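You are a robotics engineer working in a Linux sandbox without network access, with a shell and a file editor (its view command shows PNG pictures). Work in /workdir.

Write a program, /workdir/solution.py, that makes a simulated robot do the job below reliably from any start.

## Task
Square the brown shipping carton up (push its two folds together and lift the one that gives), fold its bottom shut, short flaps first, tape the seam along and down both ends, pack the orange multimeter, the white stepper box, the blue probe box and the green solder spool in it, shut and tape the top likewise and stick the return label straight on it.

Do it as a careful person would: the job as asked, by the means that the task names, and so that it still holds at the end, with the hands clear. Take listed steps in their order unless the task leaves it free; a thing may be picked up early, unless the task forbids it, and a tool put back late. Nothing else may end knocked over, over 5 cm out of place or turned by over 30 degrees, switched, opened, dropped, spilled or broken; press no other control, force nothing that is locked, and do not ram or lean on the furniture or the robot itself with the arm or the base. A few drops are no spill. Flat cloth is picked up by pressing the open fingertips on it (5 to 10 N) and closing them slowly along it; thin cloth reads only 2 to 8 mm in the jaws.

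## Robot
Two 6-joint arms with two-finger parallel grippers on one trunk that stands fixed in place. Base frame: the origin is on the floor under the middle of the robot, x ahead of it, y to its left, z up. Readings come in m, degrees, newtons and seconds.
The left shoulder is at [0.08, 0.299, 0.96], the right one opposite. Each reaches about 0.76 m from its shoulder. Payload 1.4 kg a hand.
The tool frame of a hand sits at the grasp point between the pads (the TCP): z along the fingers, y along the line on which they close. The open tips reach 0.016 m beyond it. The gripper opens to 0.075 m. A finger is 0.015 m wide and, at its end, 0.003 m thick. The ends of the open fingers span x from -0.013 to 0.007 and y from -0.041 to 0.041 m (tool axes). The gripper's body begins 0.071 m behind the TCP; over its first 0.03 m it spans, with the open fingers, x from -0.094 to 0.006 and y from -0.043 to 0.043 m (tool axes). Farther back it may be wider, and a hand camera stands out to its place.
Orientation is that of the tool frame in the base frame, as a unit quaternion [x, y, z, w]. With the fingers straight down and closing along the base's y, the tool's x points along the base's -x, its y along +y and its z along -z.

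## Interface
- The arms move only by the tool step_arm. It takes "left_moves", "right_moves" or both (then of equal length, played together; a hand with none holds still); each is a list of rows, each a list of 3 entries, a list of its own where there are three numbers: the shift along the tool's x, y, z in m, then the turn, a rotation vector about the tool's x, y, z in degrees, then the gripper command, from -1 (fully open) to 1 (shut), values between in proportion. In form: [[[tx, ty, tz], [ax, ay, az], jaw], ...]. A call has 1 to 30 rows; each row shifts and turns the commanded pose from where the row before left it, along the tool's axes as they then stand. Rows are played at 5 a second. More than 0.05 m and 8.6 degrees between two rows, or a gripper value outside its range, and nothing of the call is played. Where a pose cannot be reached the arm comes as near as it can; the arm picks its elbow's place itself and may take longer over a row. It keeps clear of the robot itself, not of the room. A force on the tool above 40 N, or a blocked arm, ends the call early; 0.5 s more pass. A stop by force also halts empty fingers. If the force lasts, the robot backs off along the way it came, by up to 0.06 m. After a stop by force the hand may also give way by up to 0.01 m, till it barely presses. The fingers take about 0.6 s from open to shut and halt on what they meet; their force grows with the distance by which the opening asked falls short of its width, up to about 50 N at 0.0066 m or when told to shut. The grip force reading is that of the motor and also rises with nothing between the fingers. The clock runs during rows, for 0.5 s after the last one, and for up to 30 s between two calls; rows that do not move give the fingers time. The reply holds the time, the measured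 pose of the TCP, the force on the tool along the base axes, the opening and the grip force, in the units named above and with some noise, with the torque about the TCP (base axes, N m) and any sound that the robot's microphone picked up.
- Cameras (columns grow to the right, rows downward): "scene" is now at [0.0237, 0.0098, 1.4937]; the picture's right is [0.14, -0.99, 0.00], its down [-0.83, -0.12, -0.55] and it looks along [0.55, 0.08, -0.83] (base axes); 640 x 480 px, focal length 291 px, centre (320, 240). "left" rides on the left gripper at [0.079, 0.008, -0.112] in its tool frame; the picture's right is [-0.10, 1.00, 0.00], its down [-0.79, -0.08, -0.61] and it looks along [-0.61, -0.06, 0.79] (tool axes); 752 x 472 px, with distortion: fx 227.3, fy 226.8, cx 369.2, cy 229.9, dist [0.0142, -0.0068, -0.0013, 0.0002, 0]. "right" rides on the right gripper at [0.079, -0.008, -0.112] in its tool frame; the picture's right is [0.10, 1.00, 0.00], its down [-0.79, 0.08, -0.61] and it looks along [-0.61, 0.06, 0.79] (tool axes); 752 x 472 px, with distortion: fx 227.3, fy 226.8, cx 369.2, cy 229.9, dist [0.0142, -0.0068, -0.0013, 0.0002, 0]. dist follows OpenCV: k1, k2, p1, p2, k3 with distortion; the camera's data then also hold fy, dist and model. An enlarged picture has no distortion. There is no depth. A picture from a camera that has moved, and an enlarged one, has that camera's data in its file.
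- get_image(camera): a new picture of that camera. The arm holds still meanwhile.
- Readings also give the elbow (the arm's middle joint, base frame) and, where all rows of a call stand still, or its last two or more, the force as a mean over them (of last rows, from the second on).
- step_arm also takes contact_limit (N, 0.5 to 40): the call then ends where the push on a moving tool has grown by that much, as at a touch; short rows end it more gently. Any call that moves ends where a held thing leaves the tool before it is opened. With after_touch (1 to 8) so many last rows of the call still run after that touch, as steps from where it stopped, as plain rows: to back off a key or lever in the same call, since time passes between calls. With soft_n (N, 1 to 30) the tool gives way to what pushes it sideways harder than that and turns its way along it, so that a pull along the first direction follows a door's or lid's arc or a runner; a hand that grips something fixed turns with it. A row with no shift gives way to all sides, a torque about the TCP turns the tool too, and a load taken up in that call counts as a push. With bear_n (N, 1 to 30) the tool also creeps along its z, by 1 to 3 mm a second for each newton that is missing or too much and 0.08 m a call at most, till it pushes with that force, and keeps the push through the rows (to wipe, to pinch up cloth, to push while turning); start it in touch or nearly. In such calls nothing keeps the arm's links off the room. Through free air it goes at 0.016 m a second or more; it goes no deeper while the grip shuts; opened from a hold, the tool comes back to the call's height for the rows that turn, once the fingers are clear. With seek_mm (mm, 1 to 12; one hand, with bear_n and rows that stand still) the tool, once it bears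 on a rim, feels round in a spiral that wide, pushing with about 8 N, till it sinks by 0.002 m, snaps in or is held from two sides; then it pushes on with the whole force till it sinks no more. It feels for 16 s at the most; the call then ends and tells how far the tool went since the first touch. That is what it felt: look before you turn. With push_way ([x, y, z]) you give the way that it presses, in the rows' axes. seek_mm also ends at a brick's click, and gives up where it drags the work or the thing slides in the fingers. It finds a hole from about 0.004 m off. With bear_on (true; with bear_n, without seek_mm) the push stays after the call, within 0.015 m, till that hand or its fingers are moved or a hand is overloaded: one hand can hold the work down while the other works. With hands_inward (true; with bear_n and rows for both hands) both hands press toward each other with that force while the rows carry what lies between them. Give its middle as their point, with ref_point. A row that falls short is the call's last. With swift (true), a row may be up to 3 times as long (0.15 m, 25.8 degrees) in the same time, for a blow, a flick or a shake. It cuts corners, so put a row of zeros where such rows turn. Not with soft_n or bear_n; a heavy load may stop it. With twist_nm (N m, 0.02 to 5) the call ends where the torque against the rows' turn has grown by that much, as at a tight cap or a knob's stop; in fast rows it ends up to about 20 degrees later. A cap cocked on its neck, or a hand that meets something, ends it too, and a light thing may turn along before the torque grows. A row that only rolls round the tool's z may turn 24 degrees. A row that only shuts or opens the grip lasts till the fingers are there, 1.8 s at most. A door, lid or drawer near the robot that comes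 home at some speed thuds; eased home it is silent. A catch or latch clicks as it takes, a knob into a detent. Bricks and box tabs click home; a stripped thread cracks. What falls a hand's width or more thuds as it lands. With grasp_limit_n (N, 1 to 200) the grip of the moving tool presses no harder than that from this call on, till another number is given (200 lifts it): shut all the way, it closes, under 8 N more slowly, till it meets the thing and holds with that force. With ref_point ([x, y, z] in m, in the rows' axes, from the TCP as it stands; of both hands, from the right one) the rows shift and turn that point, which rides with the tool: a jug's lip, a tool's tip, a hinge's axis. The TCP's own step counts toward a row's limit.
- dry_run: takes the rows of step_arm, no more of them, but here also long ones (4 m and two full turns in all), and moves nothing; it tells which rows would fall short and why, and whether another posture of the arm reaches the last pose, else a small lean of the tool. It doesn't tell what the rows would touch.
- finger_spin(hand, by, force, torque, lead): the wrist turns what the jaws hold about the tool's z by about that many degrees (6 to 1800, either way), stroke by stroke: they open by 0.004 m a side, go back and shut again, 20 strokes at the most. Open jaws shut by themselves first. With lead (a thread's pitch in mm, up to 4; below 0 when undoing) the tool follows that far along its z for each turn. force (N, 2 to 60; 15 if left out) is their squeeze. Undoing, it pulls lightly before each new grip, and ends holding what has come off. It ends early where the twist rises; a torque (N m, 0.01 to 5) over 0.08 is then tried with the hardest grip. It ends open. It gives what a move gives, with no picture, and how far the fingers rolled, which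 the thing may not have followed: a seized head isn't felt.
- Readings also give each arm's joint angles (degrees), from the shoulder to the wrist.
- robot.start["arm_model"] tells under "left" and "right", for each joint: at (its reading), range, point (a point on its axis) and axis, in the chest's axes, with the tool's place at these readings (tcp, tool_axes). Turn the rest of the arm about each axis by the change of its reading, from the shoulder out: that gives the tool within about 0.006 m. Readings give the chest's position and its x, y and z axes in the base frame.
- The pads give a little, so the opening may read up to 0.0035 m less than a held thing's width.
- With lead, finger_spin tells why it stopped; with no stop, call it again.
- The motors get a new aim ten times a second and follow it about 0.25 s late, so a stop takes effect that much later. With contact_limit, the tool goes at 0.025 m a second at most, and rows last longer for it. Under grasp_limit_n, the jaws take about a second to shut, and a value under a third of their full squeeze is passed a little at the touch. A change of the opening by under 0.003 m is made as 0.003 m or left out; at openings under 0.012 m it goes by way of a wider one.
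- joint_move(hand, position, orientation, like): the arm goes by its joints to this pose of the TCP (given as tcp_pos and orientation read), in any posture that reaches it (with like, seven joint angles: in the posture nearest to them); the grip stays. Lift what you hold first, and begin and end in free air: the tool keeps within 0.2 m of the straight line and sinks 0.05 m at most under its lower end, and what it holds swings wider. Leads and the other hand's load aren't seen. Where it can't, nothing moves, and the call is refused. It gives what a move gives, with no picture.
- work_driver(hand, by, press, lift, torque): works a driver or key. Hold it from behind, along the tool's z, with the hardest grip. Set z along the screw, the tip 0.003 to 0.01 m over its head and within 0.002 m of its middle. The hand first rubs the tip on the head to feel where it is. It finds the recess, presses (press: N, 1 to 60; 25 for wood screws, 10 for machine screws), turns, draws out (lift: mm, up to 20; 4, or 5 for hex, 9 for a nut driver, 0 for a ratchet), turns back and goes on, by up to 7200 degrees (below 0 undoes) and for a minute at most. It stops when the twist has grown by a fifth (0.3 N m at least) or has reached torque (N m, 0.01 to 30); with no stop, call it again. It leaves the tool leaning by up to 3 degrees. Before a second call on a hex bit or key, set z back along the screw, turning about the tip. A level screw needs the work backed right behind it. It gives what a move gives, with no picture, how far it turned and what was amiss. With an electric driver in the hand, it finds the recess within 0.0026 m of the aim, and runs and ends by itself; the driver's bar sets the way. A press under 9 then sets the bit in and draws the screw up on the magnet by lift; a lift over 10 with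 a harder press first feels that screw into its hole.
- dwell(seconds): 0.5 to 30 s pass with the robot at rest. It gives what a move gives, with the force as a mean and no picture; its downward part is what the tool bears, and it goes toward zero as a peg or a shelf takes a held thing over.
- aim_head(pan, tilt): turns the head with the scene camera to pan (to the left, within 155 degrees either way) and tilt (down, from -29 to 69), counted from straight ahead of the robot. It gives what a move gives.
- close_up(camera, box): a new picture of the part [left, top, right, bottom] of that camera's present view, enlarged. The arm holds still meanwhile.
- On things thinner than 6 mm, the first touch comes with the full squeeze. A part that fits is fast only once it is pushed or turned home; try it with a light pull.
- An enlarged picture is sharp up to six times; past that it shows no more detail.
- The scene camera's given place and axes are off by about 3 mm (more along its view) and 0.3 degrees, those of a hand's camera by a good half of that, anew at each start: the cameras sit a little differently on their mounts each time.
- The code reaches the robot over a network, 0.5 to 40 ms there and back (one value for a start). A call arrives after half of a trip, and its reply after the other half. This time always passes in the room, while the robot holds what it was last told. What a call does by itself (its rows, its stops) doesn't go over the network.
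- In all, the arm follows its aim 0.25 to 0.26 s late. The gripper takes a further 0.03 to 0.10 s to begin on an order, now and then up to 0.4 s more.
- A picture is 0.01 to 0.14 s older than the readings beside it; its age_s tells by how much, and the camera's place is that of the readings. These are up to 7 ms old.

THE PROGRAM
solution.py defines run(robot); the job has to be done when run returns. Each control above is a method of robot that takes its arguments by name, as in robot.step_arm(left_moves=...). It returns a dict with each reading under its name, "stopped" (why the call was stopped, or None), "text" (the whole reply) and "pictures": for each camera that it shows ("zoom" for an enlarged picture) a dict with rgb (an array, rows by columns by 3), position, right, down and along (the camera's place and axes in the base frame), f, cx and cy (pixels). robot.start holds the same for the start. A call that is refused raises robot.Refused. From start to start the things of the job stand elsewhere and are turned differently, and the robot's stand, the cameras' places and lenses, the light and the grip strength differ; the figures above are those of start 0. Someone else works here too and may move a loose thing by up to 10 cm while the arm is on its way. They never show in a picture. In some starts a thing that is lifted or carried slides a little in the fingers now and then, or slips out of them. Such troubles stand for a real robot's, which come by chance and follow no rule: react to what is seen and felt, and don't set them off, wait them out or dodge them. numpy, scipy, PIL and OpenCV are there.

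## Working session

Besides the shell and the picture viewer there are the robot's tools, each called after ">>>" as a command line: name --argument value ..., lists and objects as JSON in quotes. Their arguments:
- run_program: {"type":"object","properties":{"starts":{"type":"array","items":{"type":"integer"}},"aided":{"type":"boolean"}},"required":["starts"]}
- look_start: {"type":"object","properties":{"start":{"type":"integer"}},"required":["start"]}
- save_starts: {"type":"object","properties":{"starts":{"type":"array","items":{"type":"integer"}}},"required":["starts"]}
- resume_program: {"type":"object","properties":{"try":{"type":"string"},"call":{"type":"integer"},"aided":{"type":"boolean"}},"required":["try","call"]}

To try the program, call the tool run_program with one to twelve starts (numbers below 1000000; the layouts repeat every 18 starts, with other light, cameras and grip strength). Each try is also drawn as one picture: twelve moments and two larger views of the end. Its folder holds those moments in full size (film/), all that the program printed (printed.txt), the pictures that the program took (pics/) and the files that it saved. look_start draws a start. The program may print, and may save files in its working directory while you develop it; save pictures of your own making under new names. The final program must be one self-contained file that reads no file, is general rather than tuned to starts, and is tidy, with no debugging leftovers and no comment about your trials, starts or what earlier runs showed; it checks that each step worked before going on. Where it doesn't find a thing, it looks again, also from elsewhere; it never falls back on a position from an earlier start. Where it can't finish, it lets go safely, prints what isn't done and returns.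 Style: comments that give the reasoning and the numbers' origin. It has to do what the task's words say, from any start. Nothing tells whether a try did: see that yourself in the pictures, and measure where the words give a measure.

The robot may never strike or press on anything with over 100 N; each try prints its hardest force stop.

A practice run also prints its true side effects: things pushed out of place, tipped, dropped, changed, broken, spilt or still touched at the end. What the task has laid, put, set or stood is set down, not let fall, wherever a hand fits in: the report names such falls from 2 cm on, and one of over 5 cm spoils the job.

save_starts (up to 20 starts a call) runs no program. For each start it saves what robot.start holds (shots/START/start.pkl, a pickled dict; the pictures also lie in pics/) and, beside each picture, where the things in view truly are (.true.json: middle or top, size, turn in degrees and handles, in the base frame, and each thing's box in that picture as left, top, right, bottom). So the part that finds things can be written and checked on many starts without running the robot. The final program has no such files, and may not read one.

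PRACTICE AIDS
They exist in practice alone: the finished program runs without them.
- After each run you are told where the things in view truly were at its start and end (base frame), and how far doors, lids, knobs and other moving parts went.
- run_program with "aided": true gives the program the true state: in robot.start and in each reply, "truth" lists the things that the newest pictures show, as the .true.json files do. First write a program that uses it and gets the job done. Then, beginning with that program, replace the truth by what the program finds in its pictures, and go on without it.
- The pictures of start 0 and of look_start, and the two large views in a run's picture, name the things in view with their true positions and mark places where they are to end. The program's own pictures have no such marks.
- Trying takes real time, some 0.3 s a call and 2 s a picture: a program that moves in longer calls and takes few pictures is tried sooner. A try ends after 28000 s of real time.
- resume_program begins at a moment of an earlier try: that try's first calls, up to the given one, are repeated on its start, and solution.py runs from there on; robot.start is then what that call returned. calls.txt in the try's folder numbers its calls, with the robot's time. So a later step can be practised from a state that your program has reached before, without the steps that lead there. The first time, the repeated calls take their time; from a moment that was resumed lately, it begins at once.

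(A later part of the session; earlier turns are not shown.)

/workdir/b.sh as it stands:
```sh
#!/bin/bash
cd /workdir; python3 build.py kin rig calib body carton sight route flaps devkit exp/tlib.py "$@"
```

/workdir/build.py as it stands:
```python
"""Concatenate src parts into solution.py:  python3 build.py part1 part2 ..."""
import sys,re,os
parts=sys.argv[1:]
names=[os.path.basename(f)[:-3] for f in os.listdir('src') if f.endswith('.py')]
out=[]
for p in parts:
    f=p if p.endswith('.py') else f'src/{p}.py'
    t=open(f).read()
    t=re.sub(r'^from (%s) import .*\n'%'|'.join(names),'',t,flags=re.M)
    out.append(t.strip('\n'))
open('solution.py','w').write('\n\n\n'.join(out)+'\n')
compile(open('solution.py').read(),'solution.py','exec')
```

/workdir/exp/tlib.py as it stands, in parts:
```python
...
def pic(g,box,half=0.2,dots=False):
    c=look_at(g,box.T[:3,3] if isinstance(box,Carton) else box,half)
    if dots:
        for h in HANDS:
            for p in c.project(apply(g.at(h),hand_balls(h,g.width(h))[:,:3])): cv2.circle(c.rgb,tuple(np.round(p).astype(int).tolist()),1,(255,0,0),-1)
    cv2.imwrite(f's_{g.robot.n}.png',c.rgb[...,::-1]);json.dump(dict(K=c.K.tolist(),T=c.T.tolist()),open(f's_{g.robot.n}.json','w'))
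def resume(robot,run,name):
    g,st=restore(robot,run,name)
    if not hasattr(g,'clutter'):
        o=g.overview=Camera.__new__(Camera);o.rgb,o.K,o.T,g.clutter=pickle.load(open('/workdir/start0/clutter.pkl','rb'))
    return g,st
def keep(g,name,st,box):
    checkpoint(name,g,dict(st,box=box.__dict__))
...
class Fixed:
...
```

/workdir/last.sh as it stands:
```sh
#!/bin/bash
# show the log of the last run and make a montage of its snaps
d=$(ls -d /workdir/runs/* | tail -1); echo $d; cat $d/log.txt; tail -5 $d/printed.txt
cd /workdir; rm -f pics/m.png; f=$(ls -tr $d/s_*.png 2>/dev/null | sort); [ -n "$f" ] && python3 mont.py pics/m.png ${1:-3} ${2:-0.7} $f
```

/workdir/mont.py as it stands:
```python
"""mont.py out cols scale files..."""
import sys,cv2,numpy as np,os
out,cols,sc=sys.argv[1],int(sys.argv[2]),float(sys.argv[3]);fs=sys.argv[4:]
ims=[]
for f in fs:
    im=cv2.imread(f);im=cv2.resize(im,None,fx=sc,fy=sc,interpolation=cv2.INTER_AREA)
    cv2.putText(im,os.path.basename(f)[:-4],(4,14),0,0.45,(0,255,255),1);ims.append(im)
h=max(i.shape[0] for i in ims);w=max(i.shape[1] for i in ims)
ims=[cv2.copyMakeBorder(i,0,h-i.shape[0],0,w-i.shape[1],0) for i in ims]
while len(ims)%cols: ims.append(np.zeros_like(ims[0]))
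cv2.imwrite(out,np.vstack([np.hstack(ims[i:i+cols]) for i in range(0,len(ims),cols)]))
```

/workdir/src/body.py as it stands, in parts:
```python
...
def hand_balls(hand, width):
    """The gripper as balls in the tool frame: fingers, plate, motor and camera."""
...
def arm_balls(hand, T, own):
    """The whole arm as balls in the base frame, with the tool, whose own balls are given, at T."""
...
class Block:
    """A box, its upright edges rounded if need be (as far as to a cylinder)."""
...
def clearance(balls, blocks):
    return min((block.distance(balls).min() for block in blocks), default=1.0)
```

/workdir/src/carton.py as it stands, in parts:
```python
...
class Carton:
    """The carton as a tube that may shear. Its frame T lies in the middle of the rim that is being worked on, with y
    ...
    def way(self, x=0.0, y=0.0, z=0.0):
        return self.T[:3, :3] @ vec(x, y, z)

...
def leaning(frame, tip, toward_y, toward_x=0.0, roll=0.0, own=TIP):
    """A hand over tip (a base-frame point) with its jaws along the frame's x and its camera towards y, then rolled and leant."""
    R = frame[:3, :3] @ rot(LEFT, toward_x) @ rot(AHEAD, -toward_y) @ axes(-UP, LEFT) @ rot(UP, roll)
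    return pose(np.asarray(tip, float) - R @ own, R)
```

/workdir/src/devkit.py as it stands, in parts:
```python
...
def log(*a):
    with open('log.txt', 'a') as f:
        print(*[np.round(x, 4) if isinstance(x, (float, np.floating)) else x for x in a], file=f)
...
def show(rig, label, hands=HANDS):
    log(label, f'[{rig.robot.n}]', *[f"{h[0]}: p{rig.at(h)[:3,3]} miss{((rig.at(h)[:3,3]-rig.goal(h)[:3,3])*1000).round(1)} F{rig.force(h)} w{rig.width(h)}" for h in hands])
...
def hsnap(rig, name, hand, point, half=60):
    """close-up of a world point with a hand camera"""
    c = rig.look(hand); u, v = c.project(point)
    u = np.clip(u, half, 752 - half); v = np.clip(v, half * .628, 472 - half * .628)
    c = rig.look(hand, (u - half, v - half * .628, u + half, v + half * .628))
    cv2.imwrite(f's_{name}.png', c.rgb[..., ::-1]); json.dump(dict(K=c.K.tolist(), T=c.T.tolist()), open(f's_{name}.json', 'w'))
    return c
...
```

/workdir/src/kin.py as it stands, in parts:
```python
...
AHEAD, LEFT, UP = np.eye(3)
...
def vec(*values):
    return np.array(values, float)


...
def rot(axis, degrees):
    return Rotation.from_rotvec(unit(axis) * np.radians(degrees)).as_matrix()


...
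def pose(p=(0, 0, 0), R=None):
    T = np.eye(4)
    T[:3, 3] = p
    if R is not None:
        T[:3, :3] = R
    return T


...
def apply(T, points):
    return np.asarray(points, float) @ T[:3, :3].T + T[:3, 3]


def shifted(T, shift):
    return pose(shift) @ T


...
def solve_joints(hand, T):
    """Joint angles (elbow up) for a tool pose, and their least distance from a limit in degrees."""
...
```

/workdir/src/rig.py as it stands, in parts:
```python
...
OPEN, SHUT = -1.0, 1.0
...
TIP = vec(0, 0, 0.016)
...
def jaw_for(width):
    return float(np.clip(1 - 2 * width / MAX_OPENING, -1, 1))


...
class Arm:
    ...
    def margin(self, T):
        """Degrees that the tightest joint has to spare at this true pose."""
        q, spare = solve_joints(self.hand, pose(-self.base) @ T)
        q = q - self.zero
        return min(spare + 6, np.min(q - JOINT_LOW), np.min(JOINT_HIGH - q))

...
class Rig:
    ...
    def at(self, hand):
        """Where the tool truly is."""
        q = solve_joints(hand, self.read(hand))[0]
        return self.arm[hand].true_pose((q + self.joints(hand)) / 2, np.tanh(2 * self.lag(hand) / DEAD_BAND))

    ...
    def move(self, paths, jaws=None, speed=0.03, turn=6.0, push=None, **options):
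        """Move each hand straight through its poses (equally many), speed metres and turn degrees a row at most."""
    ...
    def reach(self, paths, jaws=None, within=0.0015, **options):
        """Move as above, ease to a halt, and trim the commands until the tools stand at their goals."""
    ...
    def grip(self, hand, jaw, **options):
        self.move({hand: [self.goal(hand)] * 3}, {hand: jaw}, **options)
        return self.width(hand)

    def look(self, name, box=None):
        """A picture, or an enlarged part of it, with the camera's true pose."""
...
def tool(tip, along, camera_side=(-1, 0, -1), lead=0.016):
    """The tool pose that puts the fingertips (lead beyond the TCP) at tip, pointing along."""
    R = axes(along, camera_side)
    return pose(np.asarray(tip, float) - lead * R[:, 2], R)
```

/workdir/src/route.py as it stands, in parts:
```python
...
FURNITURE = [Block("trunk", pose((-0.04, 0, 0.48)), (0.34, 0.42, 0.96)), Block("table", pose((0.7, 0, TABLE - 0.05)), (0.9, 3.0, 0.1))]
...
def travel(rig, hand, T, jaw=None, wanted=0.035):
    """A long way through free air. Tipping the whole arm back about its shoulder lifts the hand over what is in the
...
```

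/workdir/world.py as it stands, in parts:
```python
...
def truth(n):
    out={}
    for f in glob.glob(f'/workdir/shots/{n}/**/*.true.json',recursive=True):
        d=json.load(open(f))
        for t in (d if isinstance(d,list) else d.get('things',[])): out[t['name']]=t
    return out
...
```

View /workdir/pics/m.png

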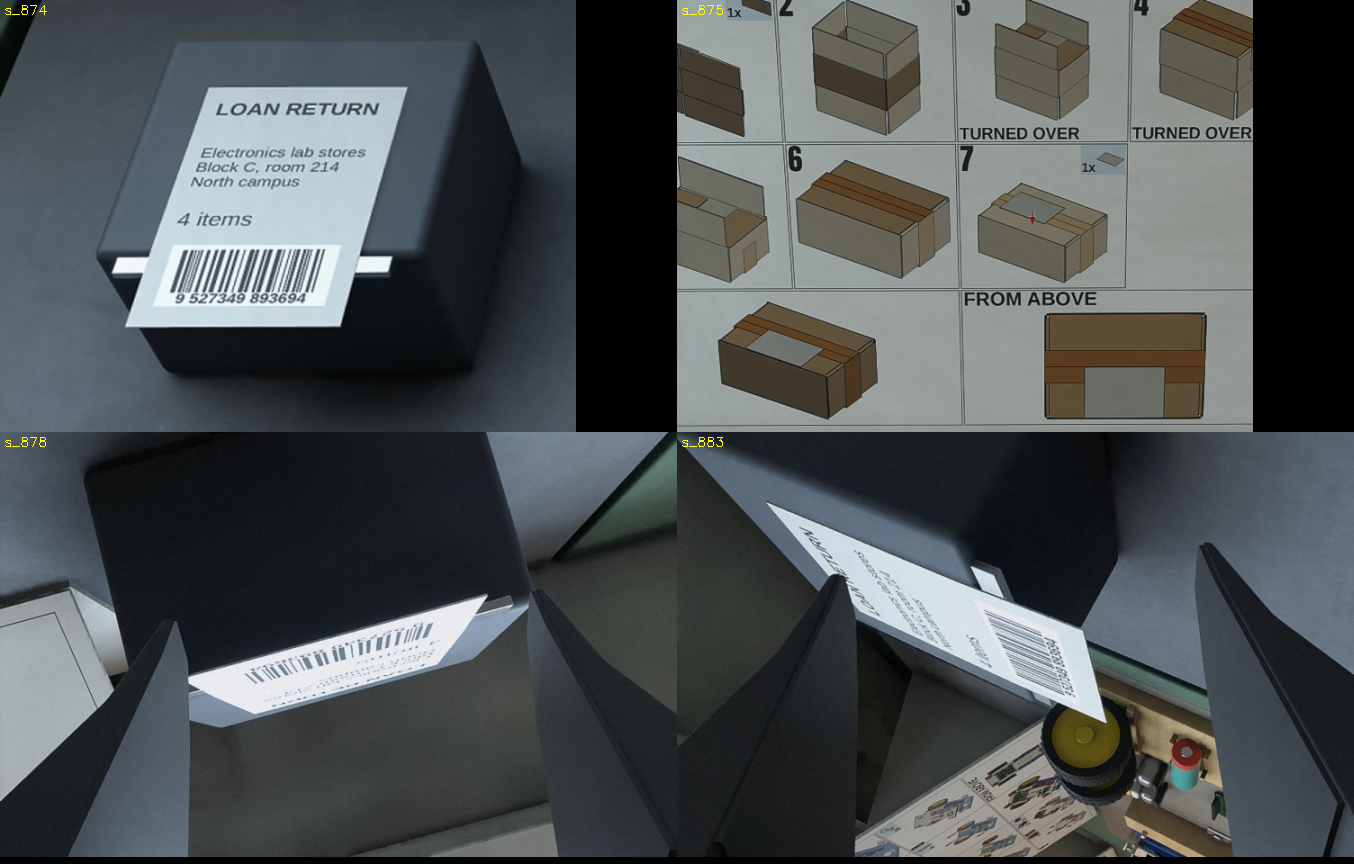

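```bash
cd /workdir; cat > exp/lb.py <<'E'
Z=vec(0,0,0)
def lab(g,n=''):
    g.look('scene');t=g.robot.truth.get('return label');log('  label',n,g.robot.n,t['n']==g.robot.n,t['centre'],t['yaw'],t['tilt'],t['foot_top_z'],t['size'])
def flat_hand(tip,d,pitch,side=1):
    z=d*np.cos(np.radians(pitch))-UP*np.sin(np.radians(pitch))
    return tool(tip,z,side*np.cross(UP,d))
E
cat > exp/e45.py <<'E'
def trial(robot):
    g,st=resume(robot,'082_start0','taped');box=Carton(**st['box'])
    g.world['feeder']=Fixed(Block('feeder',pose((0.627,0.363,0.777)),(0.12,0.12,0.078)))
    c=vec(0.601,0.363,0.815);d=AHEAD
    for side in (1,-1):
        log(side,[round(g.arm['left'].margin(flat_hand(c-d*b,d,p,side))) for b in (0.044,0.1,0.16) for p in (0,10)],[round(g.arm['left'].margin(flat_hand(apply(box.T,(x,0.045,0.01)),box.way(y=-1),20,side))) for x in (0.03,-0.03)])
    H=lambda b,up=0:flat_hand(c-d*b+up*UP,d,0,1)
    travel(g,'left',H(0.09,0.02),jaw_for(0.03));g.reach({'left':H(0.07)});pic(g,c-0.06*d,0.08,True)
    g.reach({'left':H(0.044)},speed=0.008);show(g,'at',['left']);lab(g)
    g.grip('left',SHUT);g.grip('left',SHUT);show(g,'shut',['left']);lab(g);pic(g,c-0.04*d,0.08)
    keep(g,'pinched',st,box)
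    g.move({'left':H(0.07,0.002)},speed=0.006);show(g,'pull',['left']);lab(g)
    g.move({'left':H(0.11,0.01)},speed=0.006);show(g,'pull',['left']);lab(g)
    g.move({'left':H(0.15,0.03)},speed=0.008);show(g,'pull',['left']);lab(g);pic(g,c-0.12*d,0.1)
    g.move({'left':H(0.15,0.08)},speed=0.01);lab(g);hsnap(g,'hand','left',apply(g.at('left'),(0,0,0.06)),150)
    keep(g,'drawn',st,box)
E
./b.sh exp/lb.py exp/e45.py
```

```text
(no output)
```

>>> resume_program --try "082_start0" --call 873 --aided true

```text
start 0: the program ran to its end; ended at 1149 s after 0 calls; force stops 0; side effects: none; picture: runs/084_start0/film.png
truly, at the start (base frame, m): brown shipping carton middle [0.487, 0.125, 0.742], turned -90.0 degrees; orange multimeter middle [0.372, 0.333, 0.755], turned 164.0 degrees; brown shipping carton inside top [0.447, 0.125, 0.818], turned -90.0 degrees; white stepper box middle [0.362, 0.445, 0.759], turned -40.0 degrees; blue probe box middle [0.495, 0.316, 0.752], turned -167.0 degrees; green solder spool middle [0.492, -0.36, 0.754], turned -75.0 degrees; return label middle [0.597, 0.36, 0.815], turned -90.0 degrees; brown shipping carton back bottom flap middle [0.403, -0.025, 0.751], turned to 0.0 degrees (shut 90.0, open 0.0); brown shipping carton left bottom flap middle [0.407, 0.16, 0.748], turned to 0.0 degrees (shut 90.0, open 0.0); brown shipping carton front bottom flap middle [0.403, 0.125, 0.742], turned to 0.0 degrees (shut 90.0, open 0.0); brown shipping carton back wall middle [0.487, -0.025, 0.751], turned to 178.0 degrees (shut 90.0, open 0.0); brown shipping carton left wall middle [0.487, 0.16, 0.748], turned to 2.0 degrees (shut 90.0, open 0.0); brown shipping carton left top flap middle [0.567, 0.16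, 0.748], turned to 0.0 degrees (shut 90.0, open 0.0); brown shipping carton back top flap middle [0.571, -0.025, 0.751], turned to 0.0 degrees (shut 90.0, open 0.0); white sleeve middle [0.399, 0.586, 0.762], turned 90.0 degrees; label feeder middle [0.623, 0.36, 0.777], turned -90.0 degrees
truly, at the end (base frame, m): brown shipping carton middle [0.484, 0.029, 0.787], turned -37.0 degrees; brown shipping carton inside top [0.438, -0.032, 0.748], turned -37.0 degrees; return label middle [0.597, 0.36, 0.815], turned -90.0 degrees; white sleeve middle [0.399, 0.586, 0.762], turned 90.0 degrees; white sleeve middle [0.399, 0.612, 0.762], turned 90.0 degrees; digit tube middle [0.457, -0.565, 0.778], turned -104.0 degrees; white sleeve middle [0.399, 0.638, 0.762], turned 90.0 degrees; digit tube middle [0.457, -0.519, 0.778], turned -82.0 degrees; digit tube middle [0.457, -0.611, 0.778], turned -65.0 degrees; white sleeve middle [0.399, 0.664, 0.762], turned 90.0 degrees; ball castor middle [0.444, 0.625, 0.765], turned -90.0 degrees; red thumb nut middle [0.358, 0.734, 0.746], turned -90.0 degrees; digit tube middle [0.509, -0.565, 0.778], turned -78.0 degrees; digit tube middle [0.509, -0.519, 0.778], turned -95.0 degrees; digit tube middle [0.509, -0.611, 0.778], turned -118.0 degrees; tube rack middle [0.483, -0.565, 0.748], turned -90.0 degrees
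truly, parts that move: brown shipping carton back bottom flap turns from 90 (shut) to 0 (open) degrees: 0 at the start, 0 to 0 on the way, 0 at the end; brown shipping carton left bottom flap turns from 90 (shut) to 0 (open) degrees: 0 at the start, 0 to 0 on the way, 0 at the end; brown shipping carton front bottom flap turns from 90 (shut) to 0 (open) degrees: 0 at the start, 0 to 0 on the way, 0 at the end; brown shipping carton back wall turns from 90 (shut) to 0 (open) degrees: 178 at the start, 178 to 178 on the way, 178 at the end; brown shipping carton left wall turns from 90 (shut) to 0 (open) degrees: 2 at the start, 2 to 2 on the way, 2 at the end; brown shipping carton left top flap turns from 90 (shut) to 0 (open) degrees: 0 at the start, 0 to 0 on the way, 0 at the end; brown shipping carton back top flap turns from 90 (shut) to 0 (open) degrees: 0 at the start, 0 to 0 on the way, 0 at the end
```

```bash
cd /workdir; ./last.sh 2 0.75 | cut -c1-150
```

```text
/workdir/runs/084_start0
1 [-31, -13, -46, -28, -66, -50] [12, 17]
-1 [-26, -8, -40, -21, -56, -36] [9, 10]
Failed: a pose is out of the left arm's reach
```

View /workdir/pics/m.png

```text
The path /workdir/pics/m.png does not exist. Please provide a valid path.
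```

```bash
cd /workdir; cat world.py; cat > t22.py <<'E'
import sys;sys.path.insert(0,'src')
from route import *
from world import truth
np.set_printoptions(precision=3,suppress=True,linewidth=200)
def flat_hand(tip,d,pitch,side=1):
    z=d*np.cos(np.radians(pitch))-UP*np.sin(np.radians(pitch))
    return tool(tip,z,side*np.cross(UP,d))
own=hand_balls('left',0.02)
C=list(product((-90,-70,-50,0,50,70,90),(0,10,20),(1,-1)))
res={c:[] for c in C}
for n in range(18):
    t=truth(n);l=t['return label'];c=vec(*l['centre']);d=rot(UP,l['yaw']+90)@AHEAD;s=np.cross(UP,d)
    print(n,c[:2],l['yaw']+90,end=';')
    fb=[Block('f',pose(vec(*t['label feeder']['centre']),rot(UP,l['yaw']+90)),(0.128,0.12,0.075))]+FURNITURE
    for a,p,side in C:
        tip=c-0.049*d-np.sign(a)*0.024*s
        T=flat_hand(tip,rot(UP,a)@d,p,side)
        m=min(solve_joints('left',shifted(T,x))[1] for x in (0*d,-0.03*T[:3,2],-0.02*d+0.05*UP))
        res[a,p,side].append((m,clearance(arm_balls('left',T,own),fb)))
print()
for c in C:
    r=np.array(res[c])
    if r[:,1].min()>0.002: print(c,round(r[:,1].min(),3),r[:,0].round().astype(int))
E
python3 t22.py
```

```text
from dev import *
from body import *
def truth(n):
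    out={}
    for f in glob.glob(f'/workdir/shots/{n}/**/*.true.json',recursive=True):
        d=json.load(open(f))
        for t in (d if isinstance(d,list) else d.get('things',[])): out[t['name']]=t
    return out
def blocks(n):
    t=truth(n);B=[]
    for k in ('orange multimeter','white stepper box','blue probe box','green solder spool','label feeder','return label'):
        if k in t: B.append(Block(k,pose(t[k]['centre'],rot(UP,t[k]['yaw'])),t[k]['size']))
    if 'blue tape gun' in t:
        g=t['blue tape gun'];R=rot(UP,g['yaw']);G=pose(vec(*g['centre'])+R@vec(-0.0794,-0.0124,0),R)
        B+=[Block('handle',G,(0.125,0.022,0.028)),Block('roll',G@pose((0.123,0.027,0)),(0.108,0.108,0.054),0.054),Block('roller',G@pose((0.21,-0.02,0)),(0.07,0.05,0.056))]
    return B
def report(hand,T,B,w=0.0):
    b=arm_balls(hand,T,w);d=sorted((round(1000*k.distance(b).min()),k.name) for k in B)
    return f'm{solve_joints(hand,T)[1]:.0f} q{solve_joints(hand,T)[0].round(0)} {d[:2]} low{(b[:,2]-b[:,3]).min():.3f}'
0 [0.597 0.36 ] 0.0;1 [0.49 0.26] -11.0;2 [0.597 0.36 ] 0.0;Traceback (most recent call last):
  File "/workdir/t22.py", line 14, in <module>
    fb=[Block('f',pose(vec(*t['label feeder']['centre']),rot(UP,l['yaw']+90)),(0.128,0.12,0.075))]+FURNITURE
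                            ~^^^^^^^^^^^^^^^^
KeyError: 'label feeder'
```

```bash
cd /workdir; sed -i "s/pose(vec(\*t\['label feeder'\]\['centre'\]),/pose(c+0.026*d-0.038*UP,/" t22.py; python3 t22.py; cat tt2.py | head -5; python3 tt2.py
```

```text
0 [0.597 0.36 ] 0.0;1 [0.49 0.26] -11.0;2 [0.597 0.36 ] 0.0;3 [0.692 0.257] 29.0;4 [0.637 0.429] -21.0;5 [0.584 0.27 ] -6.0;6 [0.597 0.31 ] 0.0;7 [0.547 0.31 ] 0.0;8 [0.546 0.382] -19.0;9 [0.604 0.393] -10.0;10 [0.671 0.334] 30.0;11 [0.568 0.334] -1.0;12 [0.63  0.311] 17.0;13 [0.647 0.41 ] 0.0;14 [0.657 0.189] 1.0;15 [0.724 0.352] -6.0;16 [0.592 0.302] 0.0;17 [0.55 0.41] 2.0;
(-90, 10, 1) 0.006 [ -87  -35  -87   -6 -245  -58  -61  -50 -137 -155  -33  -55  -31 -157  -54 -218  -52  -73]
(-90, 20, 1) 0.006 [ -68  -20  -68  -23 -228  -39  -39  -24 -119 -137  -43  -41  -48 -138  -39 -199  -37  -54]
(-70, 10, 1) 0.007 [ -25   -7  -25   17 -182  -21  -31  -19  -74  -84   12  -13  -10  -75  -20 -132  -34  -29]
(-70, 20, 1) 0.007 [ -33  -20  -33    7 -164  -41  -48  -40  -55  -63   -1  -33  -26  -50  -34 -106  -50  -20]
(-50, 10, 1) 0.008 [ -31  -61  -31    8 -105  -18  -10  -22  -28  -36    6  -33    7  -39   14  -24   -8  -58]
(-50, 10, -1) 0.005 [   9    8    9   17 -186   11   12   10  -77  -67   18    9   25    9   28  -46   13    8]
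(-50, 20, 1) 0.009 [-41 -59 -41  21 -82 -32 -26 -34 -21 -51  17 -42   7 -46   3 -38 -24 -61]
(-50, 20, -1) 0.005 [  19   18   19   37 -161   20   21   19  -52  -42   40   19   36    5   33  -60   21   18]
(0, 0, 1) 0.011 [-30 -64 -30  14  -9 -33 -30 -44 -35 -25   4 -38 -12 -16  -8  -1 -31 -41]
(0, 0, -1) 0.011 [-25 -56 -25  -1   6 -31 -29 -42 -17 -13  -9 -34 -22 -10 -14   4 -31 -32]
(0, 10, 1) 0.013 [-12 -48 -12  34  14 -15 -11 -25 -11  -6  26 -20   7   1  10  15 -12 -22]
(0, 10, -1) 0.013 [ -7 -37  -7  17  32 -13 -10 -24  10   8  11 -15  -4   8   3  21 -12 -12]
(0, 20, 1) 0.012 [ 11 -18  11  39   6   9  12   1   8  18  45   5  29  22  31  24  11   3]
(0, 20, -1) 0.012 [16 -7 16  8 36 11 13  2 35 31 13  9 19 29 24 35 11 13]
(50, 10, -1) 0.006 [   6  -11    6 -138   -1   -2   -4  -12  -24   -1  -83    1  -60   13  -41   14   -7    2]
(50, 20, -1) 0.007 [  -8  -26   -8 -113   21  -18  -20  -27    4   10  -56  -15  -62    1  -48    3  -23   -4]
import json,glob,pickle,numpy as np
for s in range(18):
    T={}
    for f in glob.glob(f'shots/{s}/pics/*.true.json'):
        d=json.load(open(f))
0 0.49,+0.12, -90|      --       |0.49,-0.36, -75|0.37,+0.33,+164|0.36,+0.45, -40|0.49,+0.32,-167|0.60,+0.36, -90|0.62,+0.36, -90
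1 0.40,+0.02, -80|      --       |0.49,-0.50,  -4|0.35,+0.22, +94|0.35,+0.37, +26|0.48,+0.38,-136|0.49,+0.26,-101|0.52,+0.26,-101
2 0.49,+0.12, -90|      --       |0.49,-0.36, -75|0.40,+0.39, -80|0.44,+0.48, -81|0.52,+0.33,-179|0.60,+0.36, -90|      --       
3 0.49,-0.01, -68|      --       |0.50,-0.49,+175|0.46,+0.20, -74|0.57,+0.23, -19|0.50,+0.36, -65|0.69,+0.26, -61|      --       
4 0.47,+0.13, -78|0.51,-0.20,  +5|0.37,-0.35,-171|0.41,+0.39,+167|0.38,+0.51,-147|0.53,+0.44, -86|0.64,+0.43,-111|      --       
5 0.34,+0.01, -86|      --       |0.41,-0.46, -84|0.47,+0.23,-163|0.35,+0.25, -44|0.37,+0.36, +50|0.58,+0.27, -96|      --       
6       --       |0.51,-0.31, +10|0.53,-0.45,+135|0.47,+0.27,+180|0.34,+0.41,  -2|0.33,+0.31, -10|0.60,+0.31, -90|0.62,+0.31, -90
7 0.44,+0.07, -90|      --       |0.45,-0.45, -12|0.38,+0.24, +78|0.37,+0.46, +54|0.34,+0.37, +60|0.55,+0.31, -90|0.57,+0.31, -90
8 0.40,+0.10, -91|      --       |0.39,-0.40,-159|0.43,+0.44,+166|0.34,+0.40,-118|0.32,+0.29,+146|0.55,+0.38,-109|0.57,+0.37,-109
9 0.47,+0.13, -87|      --       |0.48,-0.40, -18|0.48,+0.32,-129|0.38,+0.46,+117|0.48,+0.45,-137|0.60,+0.39,-100|0.63,+0.39,-100
10 0.52,+0.06, -89|      --       |0.47,-0.46,-151|0.53,+0.26, -66|0.45,+0.36, -94|0.55,+0.42,-175|0.67,+0.33, -60|      --       
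11 0.39,+0.03, -87|0.47,-0.30,  +3|0.53,-0.42, -54|0.41,+0.26,  +5|0.31,+0.35, +26|0.49,+0.39,  -7|0.57,+0.33, -91|      --       
12       --       |      --       |0.55,-0.43,  -4|0.39,+0.24,+106|0.38,+0.42, -37|0.52,+0.28,+102|0.63,+0.31, -73|      --       
13       --       |      --       |0.54,-0.31, -75|0.51,+0.40,-106|0.39,+0.54, +62|0.54,+0.48, +95|0.65,+0.41, -90|0.67,+0.41, -90
14 0.49,-0.03, -80|      --       |0.52,-0.55,  -2|0.54,+0.32,+102|0.42,+0.20,+138|0.53,+0.18,+104|0.66,+0.19, -89|      --       
15 0.46,+0.08, -77|      --       |0.45,-0.36, -99|0.46,+0.37,+133|0.57,+0.40, -24|0.46,+0.48, -74|0.72,+0.35, -96|      --       
16 0.43,+0.04, -75|      --       |0.55,-0.41, -83|0.43,+0.27,  -3|0.44,+0.41, -50|0.52,+0.39,  +3|0.59,+0.30, -90|      --       
17 0.37,+0.18, -87|      --       |0.49,-0.33, +20|0.34,+0.41, -92|0.41,+0.51, -20|0.32,+0.50,+161|0.55,+0.41, -88|      --       
{'green solder spool': {'name': 'green solder spool', 'centre': [0.494, -0.331, 0.754], 'size': [0.052, 0.052, 0.028], 'yaw': 20.0, 'tilt': 0, 'foot_top_z': [0.74, 0.768]}, 'return label': {'name': 'return label', 'centre': [0.55, 0.41, 0.815], 'size': [0.076, 0.114, 0.0], 'yaw': -88.0, 'tilt': 0, 'foot_top_z': [0.814, 0.816]}}
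```

```bash
cd /workdir; cat > exp/e45.py <<'E'
def trial(robot):
    g,st=resume(robot,'082_start0','taped');box=Carton(**st['box'])
    g.world['feeder']=Fixed(Block('feeder',pose((0.627,0.363,0.777)),(0.12,0.12,0.078)))
    c=vec(0.601,0.363,0.815);d=AHEAD
    H=lambda b,up=0,p=22:flat_hand(c-d*b+up*UP,d,p,-1)
    travel(g,'left',H(0.08,0.03,30),jaw_for(0.03));g.reach({'left':H(0.062,0.008)});pic(g,c-0.06*d,0.08,True)
    g.reach({'left':H(0.044,0.001)},speed=0.008);show(g,'at',['left']);lab(g)
    g.grip('left',SHUT);g.grip('left',SHUT);show(g,'shut',['left']);lab(g);pic(g,c-0.04*d,0.08)
    keep(g,'pinched',st,box)
    g.move({'left':H(0.054,0.015)},speed=0.006);show(g,'pull',['left']);lab(g)
    g.move({'left':H(0.07,0.04)},speed=0.006);show(g,'pull',['left']);lab(g);pic(g,c-0.04*d,0.08)
    g.move({'left':H(0.08,0.08)},speed=0.008);show(g,'pull',['left']);lab(g)
    g.move({'left':H(0.08,0.12)},speed=0.01);lab(g);hsnap(g,'hand','left',apply(g.at('left'),(0,0,0.06)),150)
    keep(g,'drawn',st,box)
E
./b.sh exp/lb.py exp/e45.py
```

```text
(no output)
```

>>> resume_program --try "082_start0" --call 873 --aided true

```text
start 0: the program ran to its end; ended at 1172 s after 24 calls; force stops 0; side effects: pc label is still touched; picture: runs/085_start0/film.png
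truly, at the start (base frame, m): brown shipping carton middle [0.487, 0.125, 0.742], turned -90.0 degrees; orange multimeter middle [0.372, 0.333, 0.755], turned 164.0 degrees; brown shipping carton inside top [0.447, 0.125, 0.818], turned -90.0 degrees; white stepper box middle [0.362, 0.445, 0.759], turned -40.0 degrees; blue probe box middle [0.495, 0.316, 0.752], turned -167.0 degrees; green solder spool middle [0.492, -0.36, 0.754], turned -75.0 degrees; return label middle [0.597, 0.36, 0.815], turned -90.0 degrees; brown shipping carton back bottom flap middle [0.403, -0.025, 0.751], turned to 0.0 degrees (shut 90.0, open 0.0); brown shipping carton left bottom flap middle [0.407, 0.16, 0.748], turned to 0.0 degrees (shut 90.0, open 0.0); brown shipping carton front bottom flap middle [0.403, 0.125, 0.742], turned to 0.0 degrees (shut 90.0, open 0.0); brown shipping carton back wall middle [0.487, -0.025, 0.751], turned to 178.0 degrees (shut 90.0, open 0.0); brown shipping carton left wall middle [0.487, 0.16, 0.748], turned to 2.0 degrees (shut 90.0, open 0.0); brown shipping carton left top flap middle [0.567, 0.16, 0.748], turned to 0.0 degrees (shut 90.0, open 0.0); brown shipping carton back top flap middle [0.571, -0.025, 0.751], turned to 0.0 degrees (shut 90.0, open 0.0); white sleeve middle [0.399, 0.586, 0.762], turned 90.0 degrees; label feeder middle [0.623, 0.36, 0.777], turned -90.0 degrees
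truly, at the end (base frame, m): return label middle [0.554, 0.364, 0.917], turned -90.0 degrees; label feeder middle [0.622, 0.36, 0.777], turned -90.0 degrees; drive wheel middle [0.59, 0.597, 0.779], turned -180.0 degrees; white sleeve middle [0.399, 0.586, 0.762], turned 90.0 degrees; lithium cell middle [0.488, 0.625, 0.759], turned -90.0 degrees; ball castor middle [0.444, 0.625, 0.765], turned -90.0 degrees; lithium cell middle [0.53, 0.625, 0.759], turned -90.0 degrees; white sleeve middle [0.399, 0.612, 0.762], turned 90.0 degrees; parts rack middle [0.502, 0.625, 0.754], turned -90.0 degrees; white sleeve middle [0.399, 0.638, 0.762], turned 90.0 degrees; drive wheel middle [0.59, 0.654, 0.779], turned -180.0 degrees; white sleeve middle [0.399, 0.664, 0.762], turned 90.0 degrees; digit tube middle [0.457, -0.565, 0.778], turned -104.0 degrees; digit tube middle [0.457, -0.519, 0.778], turned -82.0 degrees; digit tube middle [0.457, -0.611, 0.778], turned -65.0 degrees; brown shipping carton front top flap middle [0.461, -0.001, 0.833], turned to 90.1 degrees (shut 90.0, open 0.0)
truly, parts that move: brown shipping carton back bottom flap turns from 90 (shut) to 0 (open) degrees: 0 at the start, 0 to 0 on the way, 0 at the end; brown shipping carton left bottom flap turns from 90 (shut) to 0 (open) degrees: 0 at the start, 0 to 0 on the way, 0 at the end; brown shipping carton front bottom flap turns from 90 (shut) to 0 (open) degrees: 0 at the start, 0 to 0 on the way, 0 at the end; brown shipping carton back wall turns from 90 (shut) to 0 (open) degrees: 178 at the start, 178 to 178 on the way, 178 at the end; brown shipping carton left wall turns from 90 (shut) to 0 (open) degrees: 2 at the start, 2 to 2 on the way, 2 at the end; brown shipping carton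 left top flap turns from 90 (shut) to 0 (open) degrees: 0 at the start, 0 to 0 on the way, 0 at the end; brown shipping carton back top flap turns from 90 (shut) to 0 (open) degrees: 0 at the start, 0 to 0 on the way, 0 at the end; brown shipping carton front top flap turns from 90 (shut) to 0 (open) degrees: 90.1 at the start, 90.1 to 90.1 on the way, 90.1 at the end
```

```bash
cd /workdir; ./last.sh 2 0.75 | cut -c1-150
```

```text
/workdir/runs/085_start0
at [881] l: p[0.5419 0.3627 0.8204] miss[-0.3 -0.3 -1.5] F[ 4.39  0.25 -6.2 ] w0.03
  label  882 True [0.597, 0.36, 0.815] -90.0 0 [0.814, 0.816] [0.076, 0.114, 0.0]
shut [884] l: p[0.5438 0.3618 0.8301] miss[ 1.7 -1.2  8.1] F[ 2.86  0.88 -4.48] w0.0001
  label  885 True [0.598, 0.36, 0.823] -90.0 3 [0.815, 0.831] [0.076, 0.114, 0.0]
CHECKPOINT pinched call 886 t 1165.6
pull [887] l: p[0.5332 0.3636 0.8377] miss[1.1 0.6 1.7] F[ 5.   0.1 -6.6] w0.0001
  label  888 True [0.588, 0.361, 0.827] -90.0 13 [0.815, 0.839] [0.076, 0.114, 0.0]
pull [889] l: p[0.5167 0.3631 0.8633] miss[0.6 0.1 2.4] F[ 5.5 -0.2 -6.5] w0.0001
  label  890 True [0.567, 0.361, 0.84] -90.0 28 [0.815, 0.865] [0.076, 0.114, 0.0]
pull [892] l: p[0.5086 0.3632 0.9058] miss[2.5 0.2 4.8] F[ 5.9  1.  -4.9] w0.0001
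  label  893 True [0.556, 0.362, 0.877] -89.0 34 [0.847, 0.907] [0.076, 0.114, 0.0]
  label  895 True [0.554, 0.364, 0.917] -90.0 35 [0.887, 0.948] [0.076, 0.114, 0.0]
CHECKPOINT drawn call 897 t 1171.5
```

View /workdir/pics/m.png

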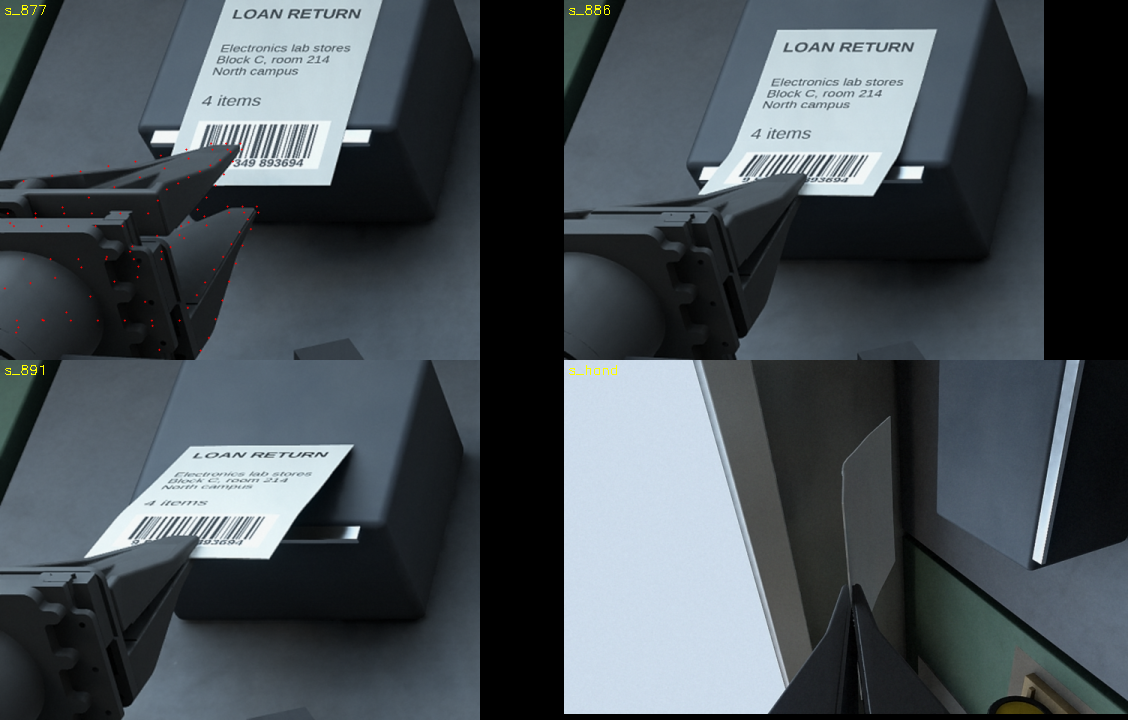

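```bash
cd /workdir; cat > exp/e46.py <<'E'
def trial(robot):
    g,st=resume(robot,'085_start0','drawn');box=Carton(**st['box'])
    d=box.way(y=-1);X=0.028
    H=lambda y,z,p=22:flat_hand(apply(box.T,(X,y,z+0.002)),d,p,-1)
    g.arm['left'].load=np.array([(0,0.01,0.06,0.04),(0,0.025,0.1,0.03)])
    log([round(g.arm['left'].margin(H(0.045,z))) for z in (0.12,0.06,0.005)])
    travel(g,'left',H(0.027,0.11));g.reach({'left':H(0.027,0.07)});lab(g,'over');pic(g,box,0.12)
    g.reach({'left':H(0.027,0.055)},speed=0.005);lab(g,'touch')
    g.move({'left':[H(0.034,0.04),H(0.04,0.025)]},speed=0.005);lab(g,'half')
    g.reach({'left':H(0.044,0.007)},speed=0.005);lab(g,'down');show(g,'down',['left']);pic(g,box,0.12)
    keep(g,'laid',st,box)
    g.arm['right'].push_at=TIP
    P=lambda y,z:leaning(box.T,apply(box.T,(X,y,z+0.002)),-25,-10,180)
    log([round(g.arm['right'].margin(P(y,0))) for y in (-0.045,0.05)])
    travel(g,'right',P(-0.04,0.05),jaw_for(0.04));g.reach({'right':P(-0.04,0.008)})
    g.move({'right':[P(-0.04,0.0)]*3},speed=0.005,push={'right':-5*UP});lab(g,'pressed')
    g.move({'right':[P(0.0,0.0)]*2},speed=0.005);lab(g,'wiped');show(g,'wiped')
    g.grip('left',jaw_for(0.006));lab(g,'opened');pic(g,box,0.12)
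    g.move({'left':H(0.06,0.009)},speed=0.004);lab(g,'out');show(g,'out')
    g.move({'left':H(0.08,0.015)},speed=0.005);lab(g,'out');pic(g,box,0.12)
E
./b.sh exp/lb.py exp/e46.py
```

```text
(no output)
```

>>> resume_program --try "085_start0" --call 897 --aided true

```text
start 0: the program ran to its end; ended at 1214 s after 32 calls; force stops 0; side effects: pc label is still touched; picture: runs/086_start0/film.png
truly, at the start (base frame, m): brown shipping carton middle [0.487, 0.125, 0.742], turned -90.0 degrees; orange multimeter middle [0.372, 0.333, 0.755], turned 164.0 degrees; brown shipping carton inside top [0.447, 0.125, 0.818], turned -90.0 degrees; white stepper box middle [0.362, 0.445, 0.759], turned -40.0 degrees; blue probe box middle [0.495, 0.316, 0.752], turned -167.0 degrees; green solder spool middle [0.492, -0.36, 0.754], turned -75.0 degrees; return label middle [0.597, 0.36, 0.815], turned -90.0 degrees; brown shipping carton back bottom flap middle [0.403, -0.025, 0.751], turned to 0.0 degrees (shut 90.0, open 0.0); brown shipping carton left bottom flap middle [0.407, 0.16, 0.748], turned to 0.0 degrees (shut 90.0, open 0.0); brown shipping carton front bottom flap middle [0.403, 0.125, 0.742], turned to 0.0 degrees (shut 90.0, open 0.0); brown shipping carton back wall middle [0.487, -0.025, 0.751], turned to 178.0 degrees (shut 90.0, open 0.0); brown shipping carton left wall middle [0.487, 0.16, 0.748], turned to 2.0 degrees (shut 90.0, open 0.0); brown shipping carton left top flap middle [0.567, 0.16, 0.748], turned to 0.0 degrees (shut 90.0, open 0.0); brown shipping carton back top flap middle [0.571, -0.025, 0.751], turned to 0.0 degrees (shut 90.0, open 0.0); white sleeve middle [0.399, 0.586, 0.762], turned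 90.0 degrees; label feeder middle [0.623, 0.36, 0.777], turned -90.0 degrees
truly, at the end (base frame, m): brown shipping carton middle [0.483, 0.03, 0.787], turned -37.0 degrees; return label middle [0.454, -0.008, 0.835], turned -126.0 degrees; brown shipping carton left top flap middle [0.381, 0.012, 0.829], turned to 89.7 degrees (shut 90.0, open 0.0); brown shipping carton front top flap middle [0.46, 0.0, 0.833], turned to 90.0 degrees (shut 90.0, open 0.0); brown shipping carton right top flap middle [0.498, -0.078, 0.829], turned to 89.7 degrees (shut 90.0, open 0.0); brown shipping carton back top flap middle [0.419, -0.066, 0.833], turned to 90.0 degrees (shut 90.0, open 0.0); brown shipping carton left wall middle [0.35, 0.033, 0.787], turned to 87.4 degrees (shut 90.0, open 0.0); brown shipping carton right wall middle [0.529, -0.1, 0.787], turned to 87.4 degrees (shut 90.0, open 0.0); brown shipping carton back wall middle [0.396, -0.097, 0.787], turned to 92.6 degrees (shut 90.0, open 0.0); blue tape gun middle [0.385, -0.297, 0.769], turned 62.0 degrees; carton leaflet middle [0.753, 0.05, 0.873], turned -90.0 degrees; label feeder middle [0.622, 0.36, 0.777], turned -90.0 degrees
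truly, parts that move: brown shipping carton back bottom flap turns from 90 (shut) to 0 (open) degrees: 0 at the start, 0 to 90 on the way, 90 at the end; brown shipping carton left bottom flap turns from 90 (shut) to 0 (open) degrees: 0 at the start, 0 to 0 on the way, 0 at the end; brown shipping carton front bottom flap turns from 90 (shut) to 0 (open) degrees: 0 at the start, 0 to 0 on the way, 0 at the end; brown shipping carton back wall turns from 90 (shut) to 0 (open) degrees: 178 at the start, 92.6 to 178 on the way, 92.6 at the end; brown shipping carton left wall turns from 90 (shut) to 0 (open) degrees: 2 at the start, 2 to 87.4 on the way, 87.4 at the end; brown shipping carton left top flap turns from 90 (shut) to 0 (open) degrees: 0 at the start, 0 to 89.8 on the way, 89.7 at the end; brown shipping carton back top flap turns from 90 (shut) to 0 (open) degrees: 0 at the start, 0 to 90.1 on the way, 90 at the end; brown shipping carton front top flap turns from 90 (shut) to 0 (open) degrees: 90.1 at the start, 90 to 90.1 on the way, 90 at the end
```

```bash
cd /workdir; ./last.sh 2 0.75 | cut -c1-220
```

```text
/workdir/runs/086_start0
[28, 24, 13]
  label over 900 True [0.461, -0.016, 0.882] -126.0 36 [0.85, 0.913] [0.076, 0.114, 0.0]
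  label touch 906 True [0.462, -0.016, 0.866] -126.0 36 [0.835, 0.897] [0.076, 0.114, 0.0]
  label half 908 True [0.456, -0.011, 0.848] -126.0 14 [0.835, 0.862] [0.076, 0.114, 0.0]
  label down 910 True [0.455, -0.01, 0.843] -126.0 1 [0.835, 0.851] [0.076, 0.114, 0.0]
down [910] l: p[0.4108 0.0247 0.8478] miss[-0.8  0.4  0.1] F[ 1.4 -3.1  5.1] w0.0001
CHECKPOINT laid call 911 t 1188.3
[-2, 10]
  label pressed 919 True [0.455, -0.009, 0.843] -126.0 1 [0.835, 0.851] [0.076, 0.114, 0.0]
  label wiped 921 True [0.455, -0.009, 0.842] -126.0 0 [0.835, 0.85] [0.076, 0.114, 0.0]
wiped [921] l: p[0.4104 0.0261 0.8472] miss[-1.2  1.7 -0.5] F[ 0.4 -1.6  3.7] w0.0001 r: p[ 0.4862 -0.0309  0.8557] miss[ 22.8 -14.9   6.7] F[12.3  0.6  6. ] w0.0398
  label opened 923 True [0.455, -0.009, 0.842] -126.0 0 [0.835, 0.85] [0.076, 0.114, 0.0]
  label out 926 True [0.454, -0.008, 0.835] -126.0 0 [0.835, 0.835] [0.076, 0.114, 0.0]
out [926] l: p[0.3976 0.0353 0.8471] miss[-1.   1.6 -2.6] F[ 3.2 -3.1 -7. ] w0.0065 r: p[ 0.4854 -0.0302  0.8555] miss[ 22.  -14.2   6.4] F[12.4  1.1  5.9] w0.0398
  label out 928 True [0.454, -0.008, 0.835] -126.0 0 [0.835, 0.835] [0.076, 0.114, 0.0]
```

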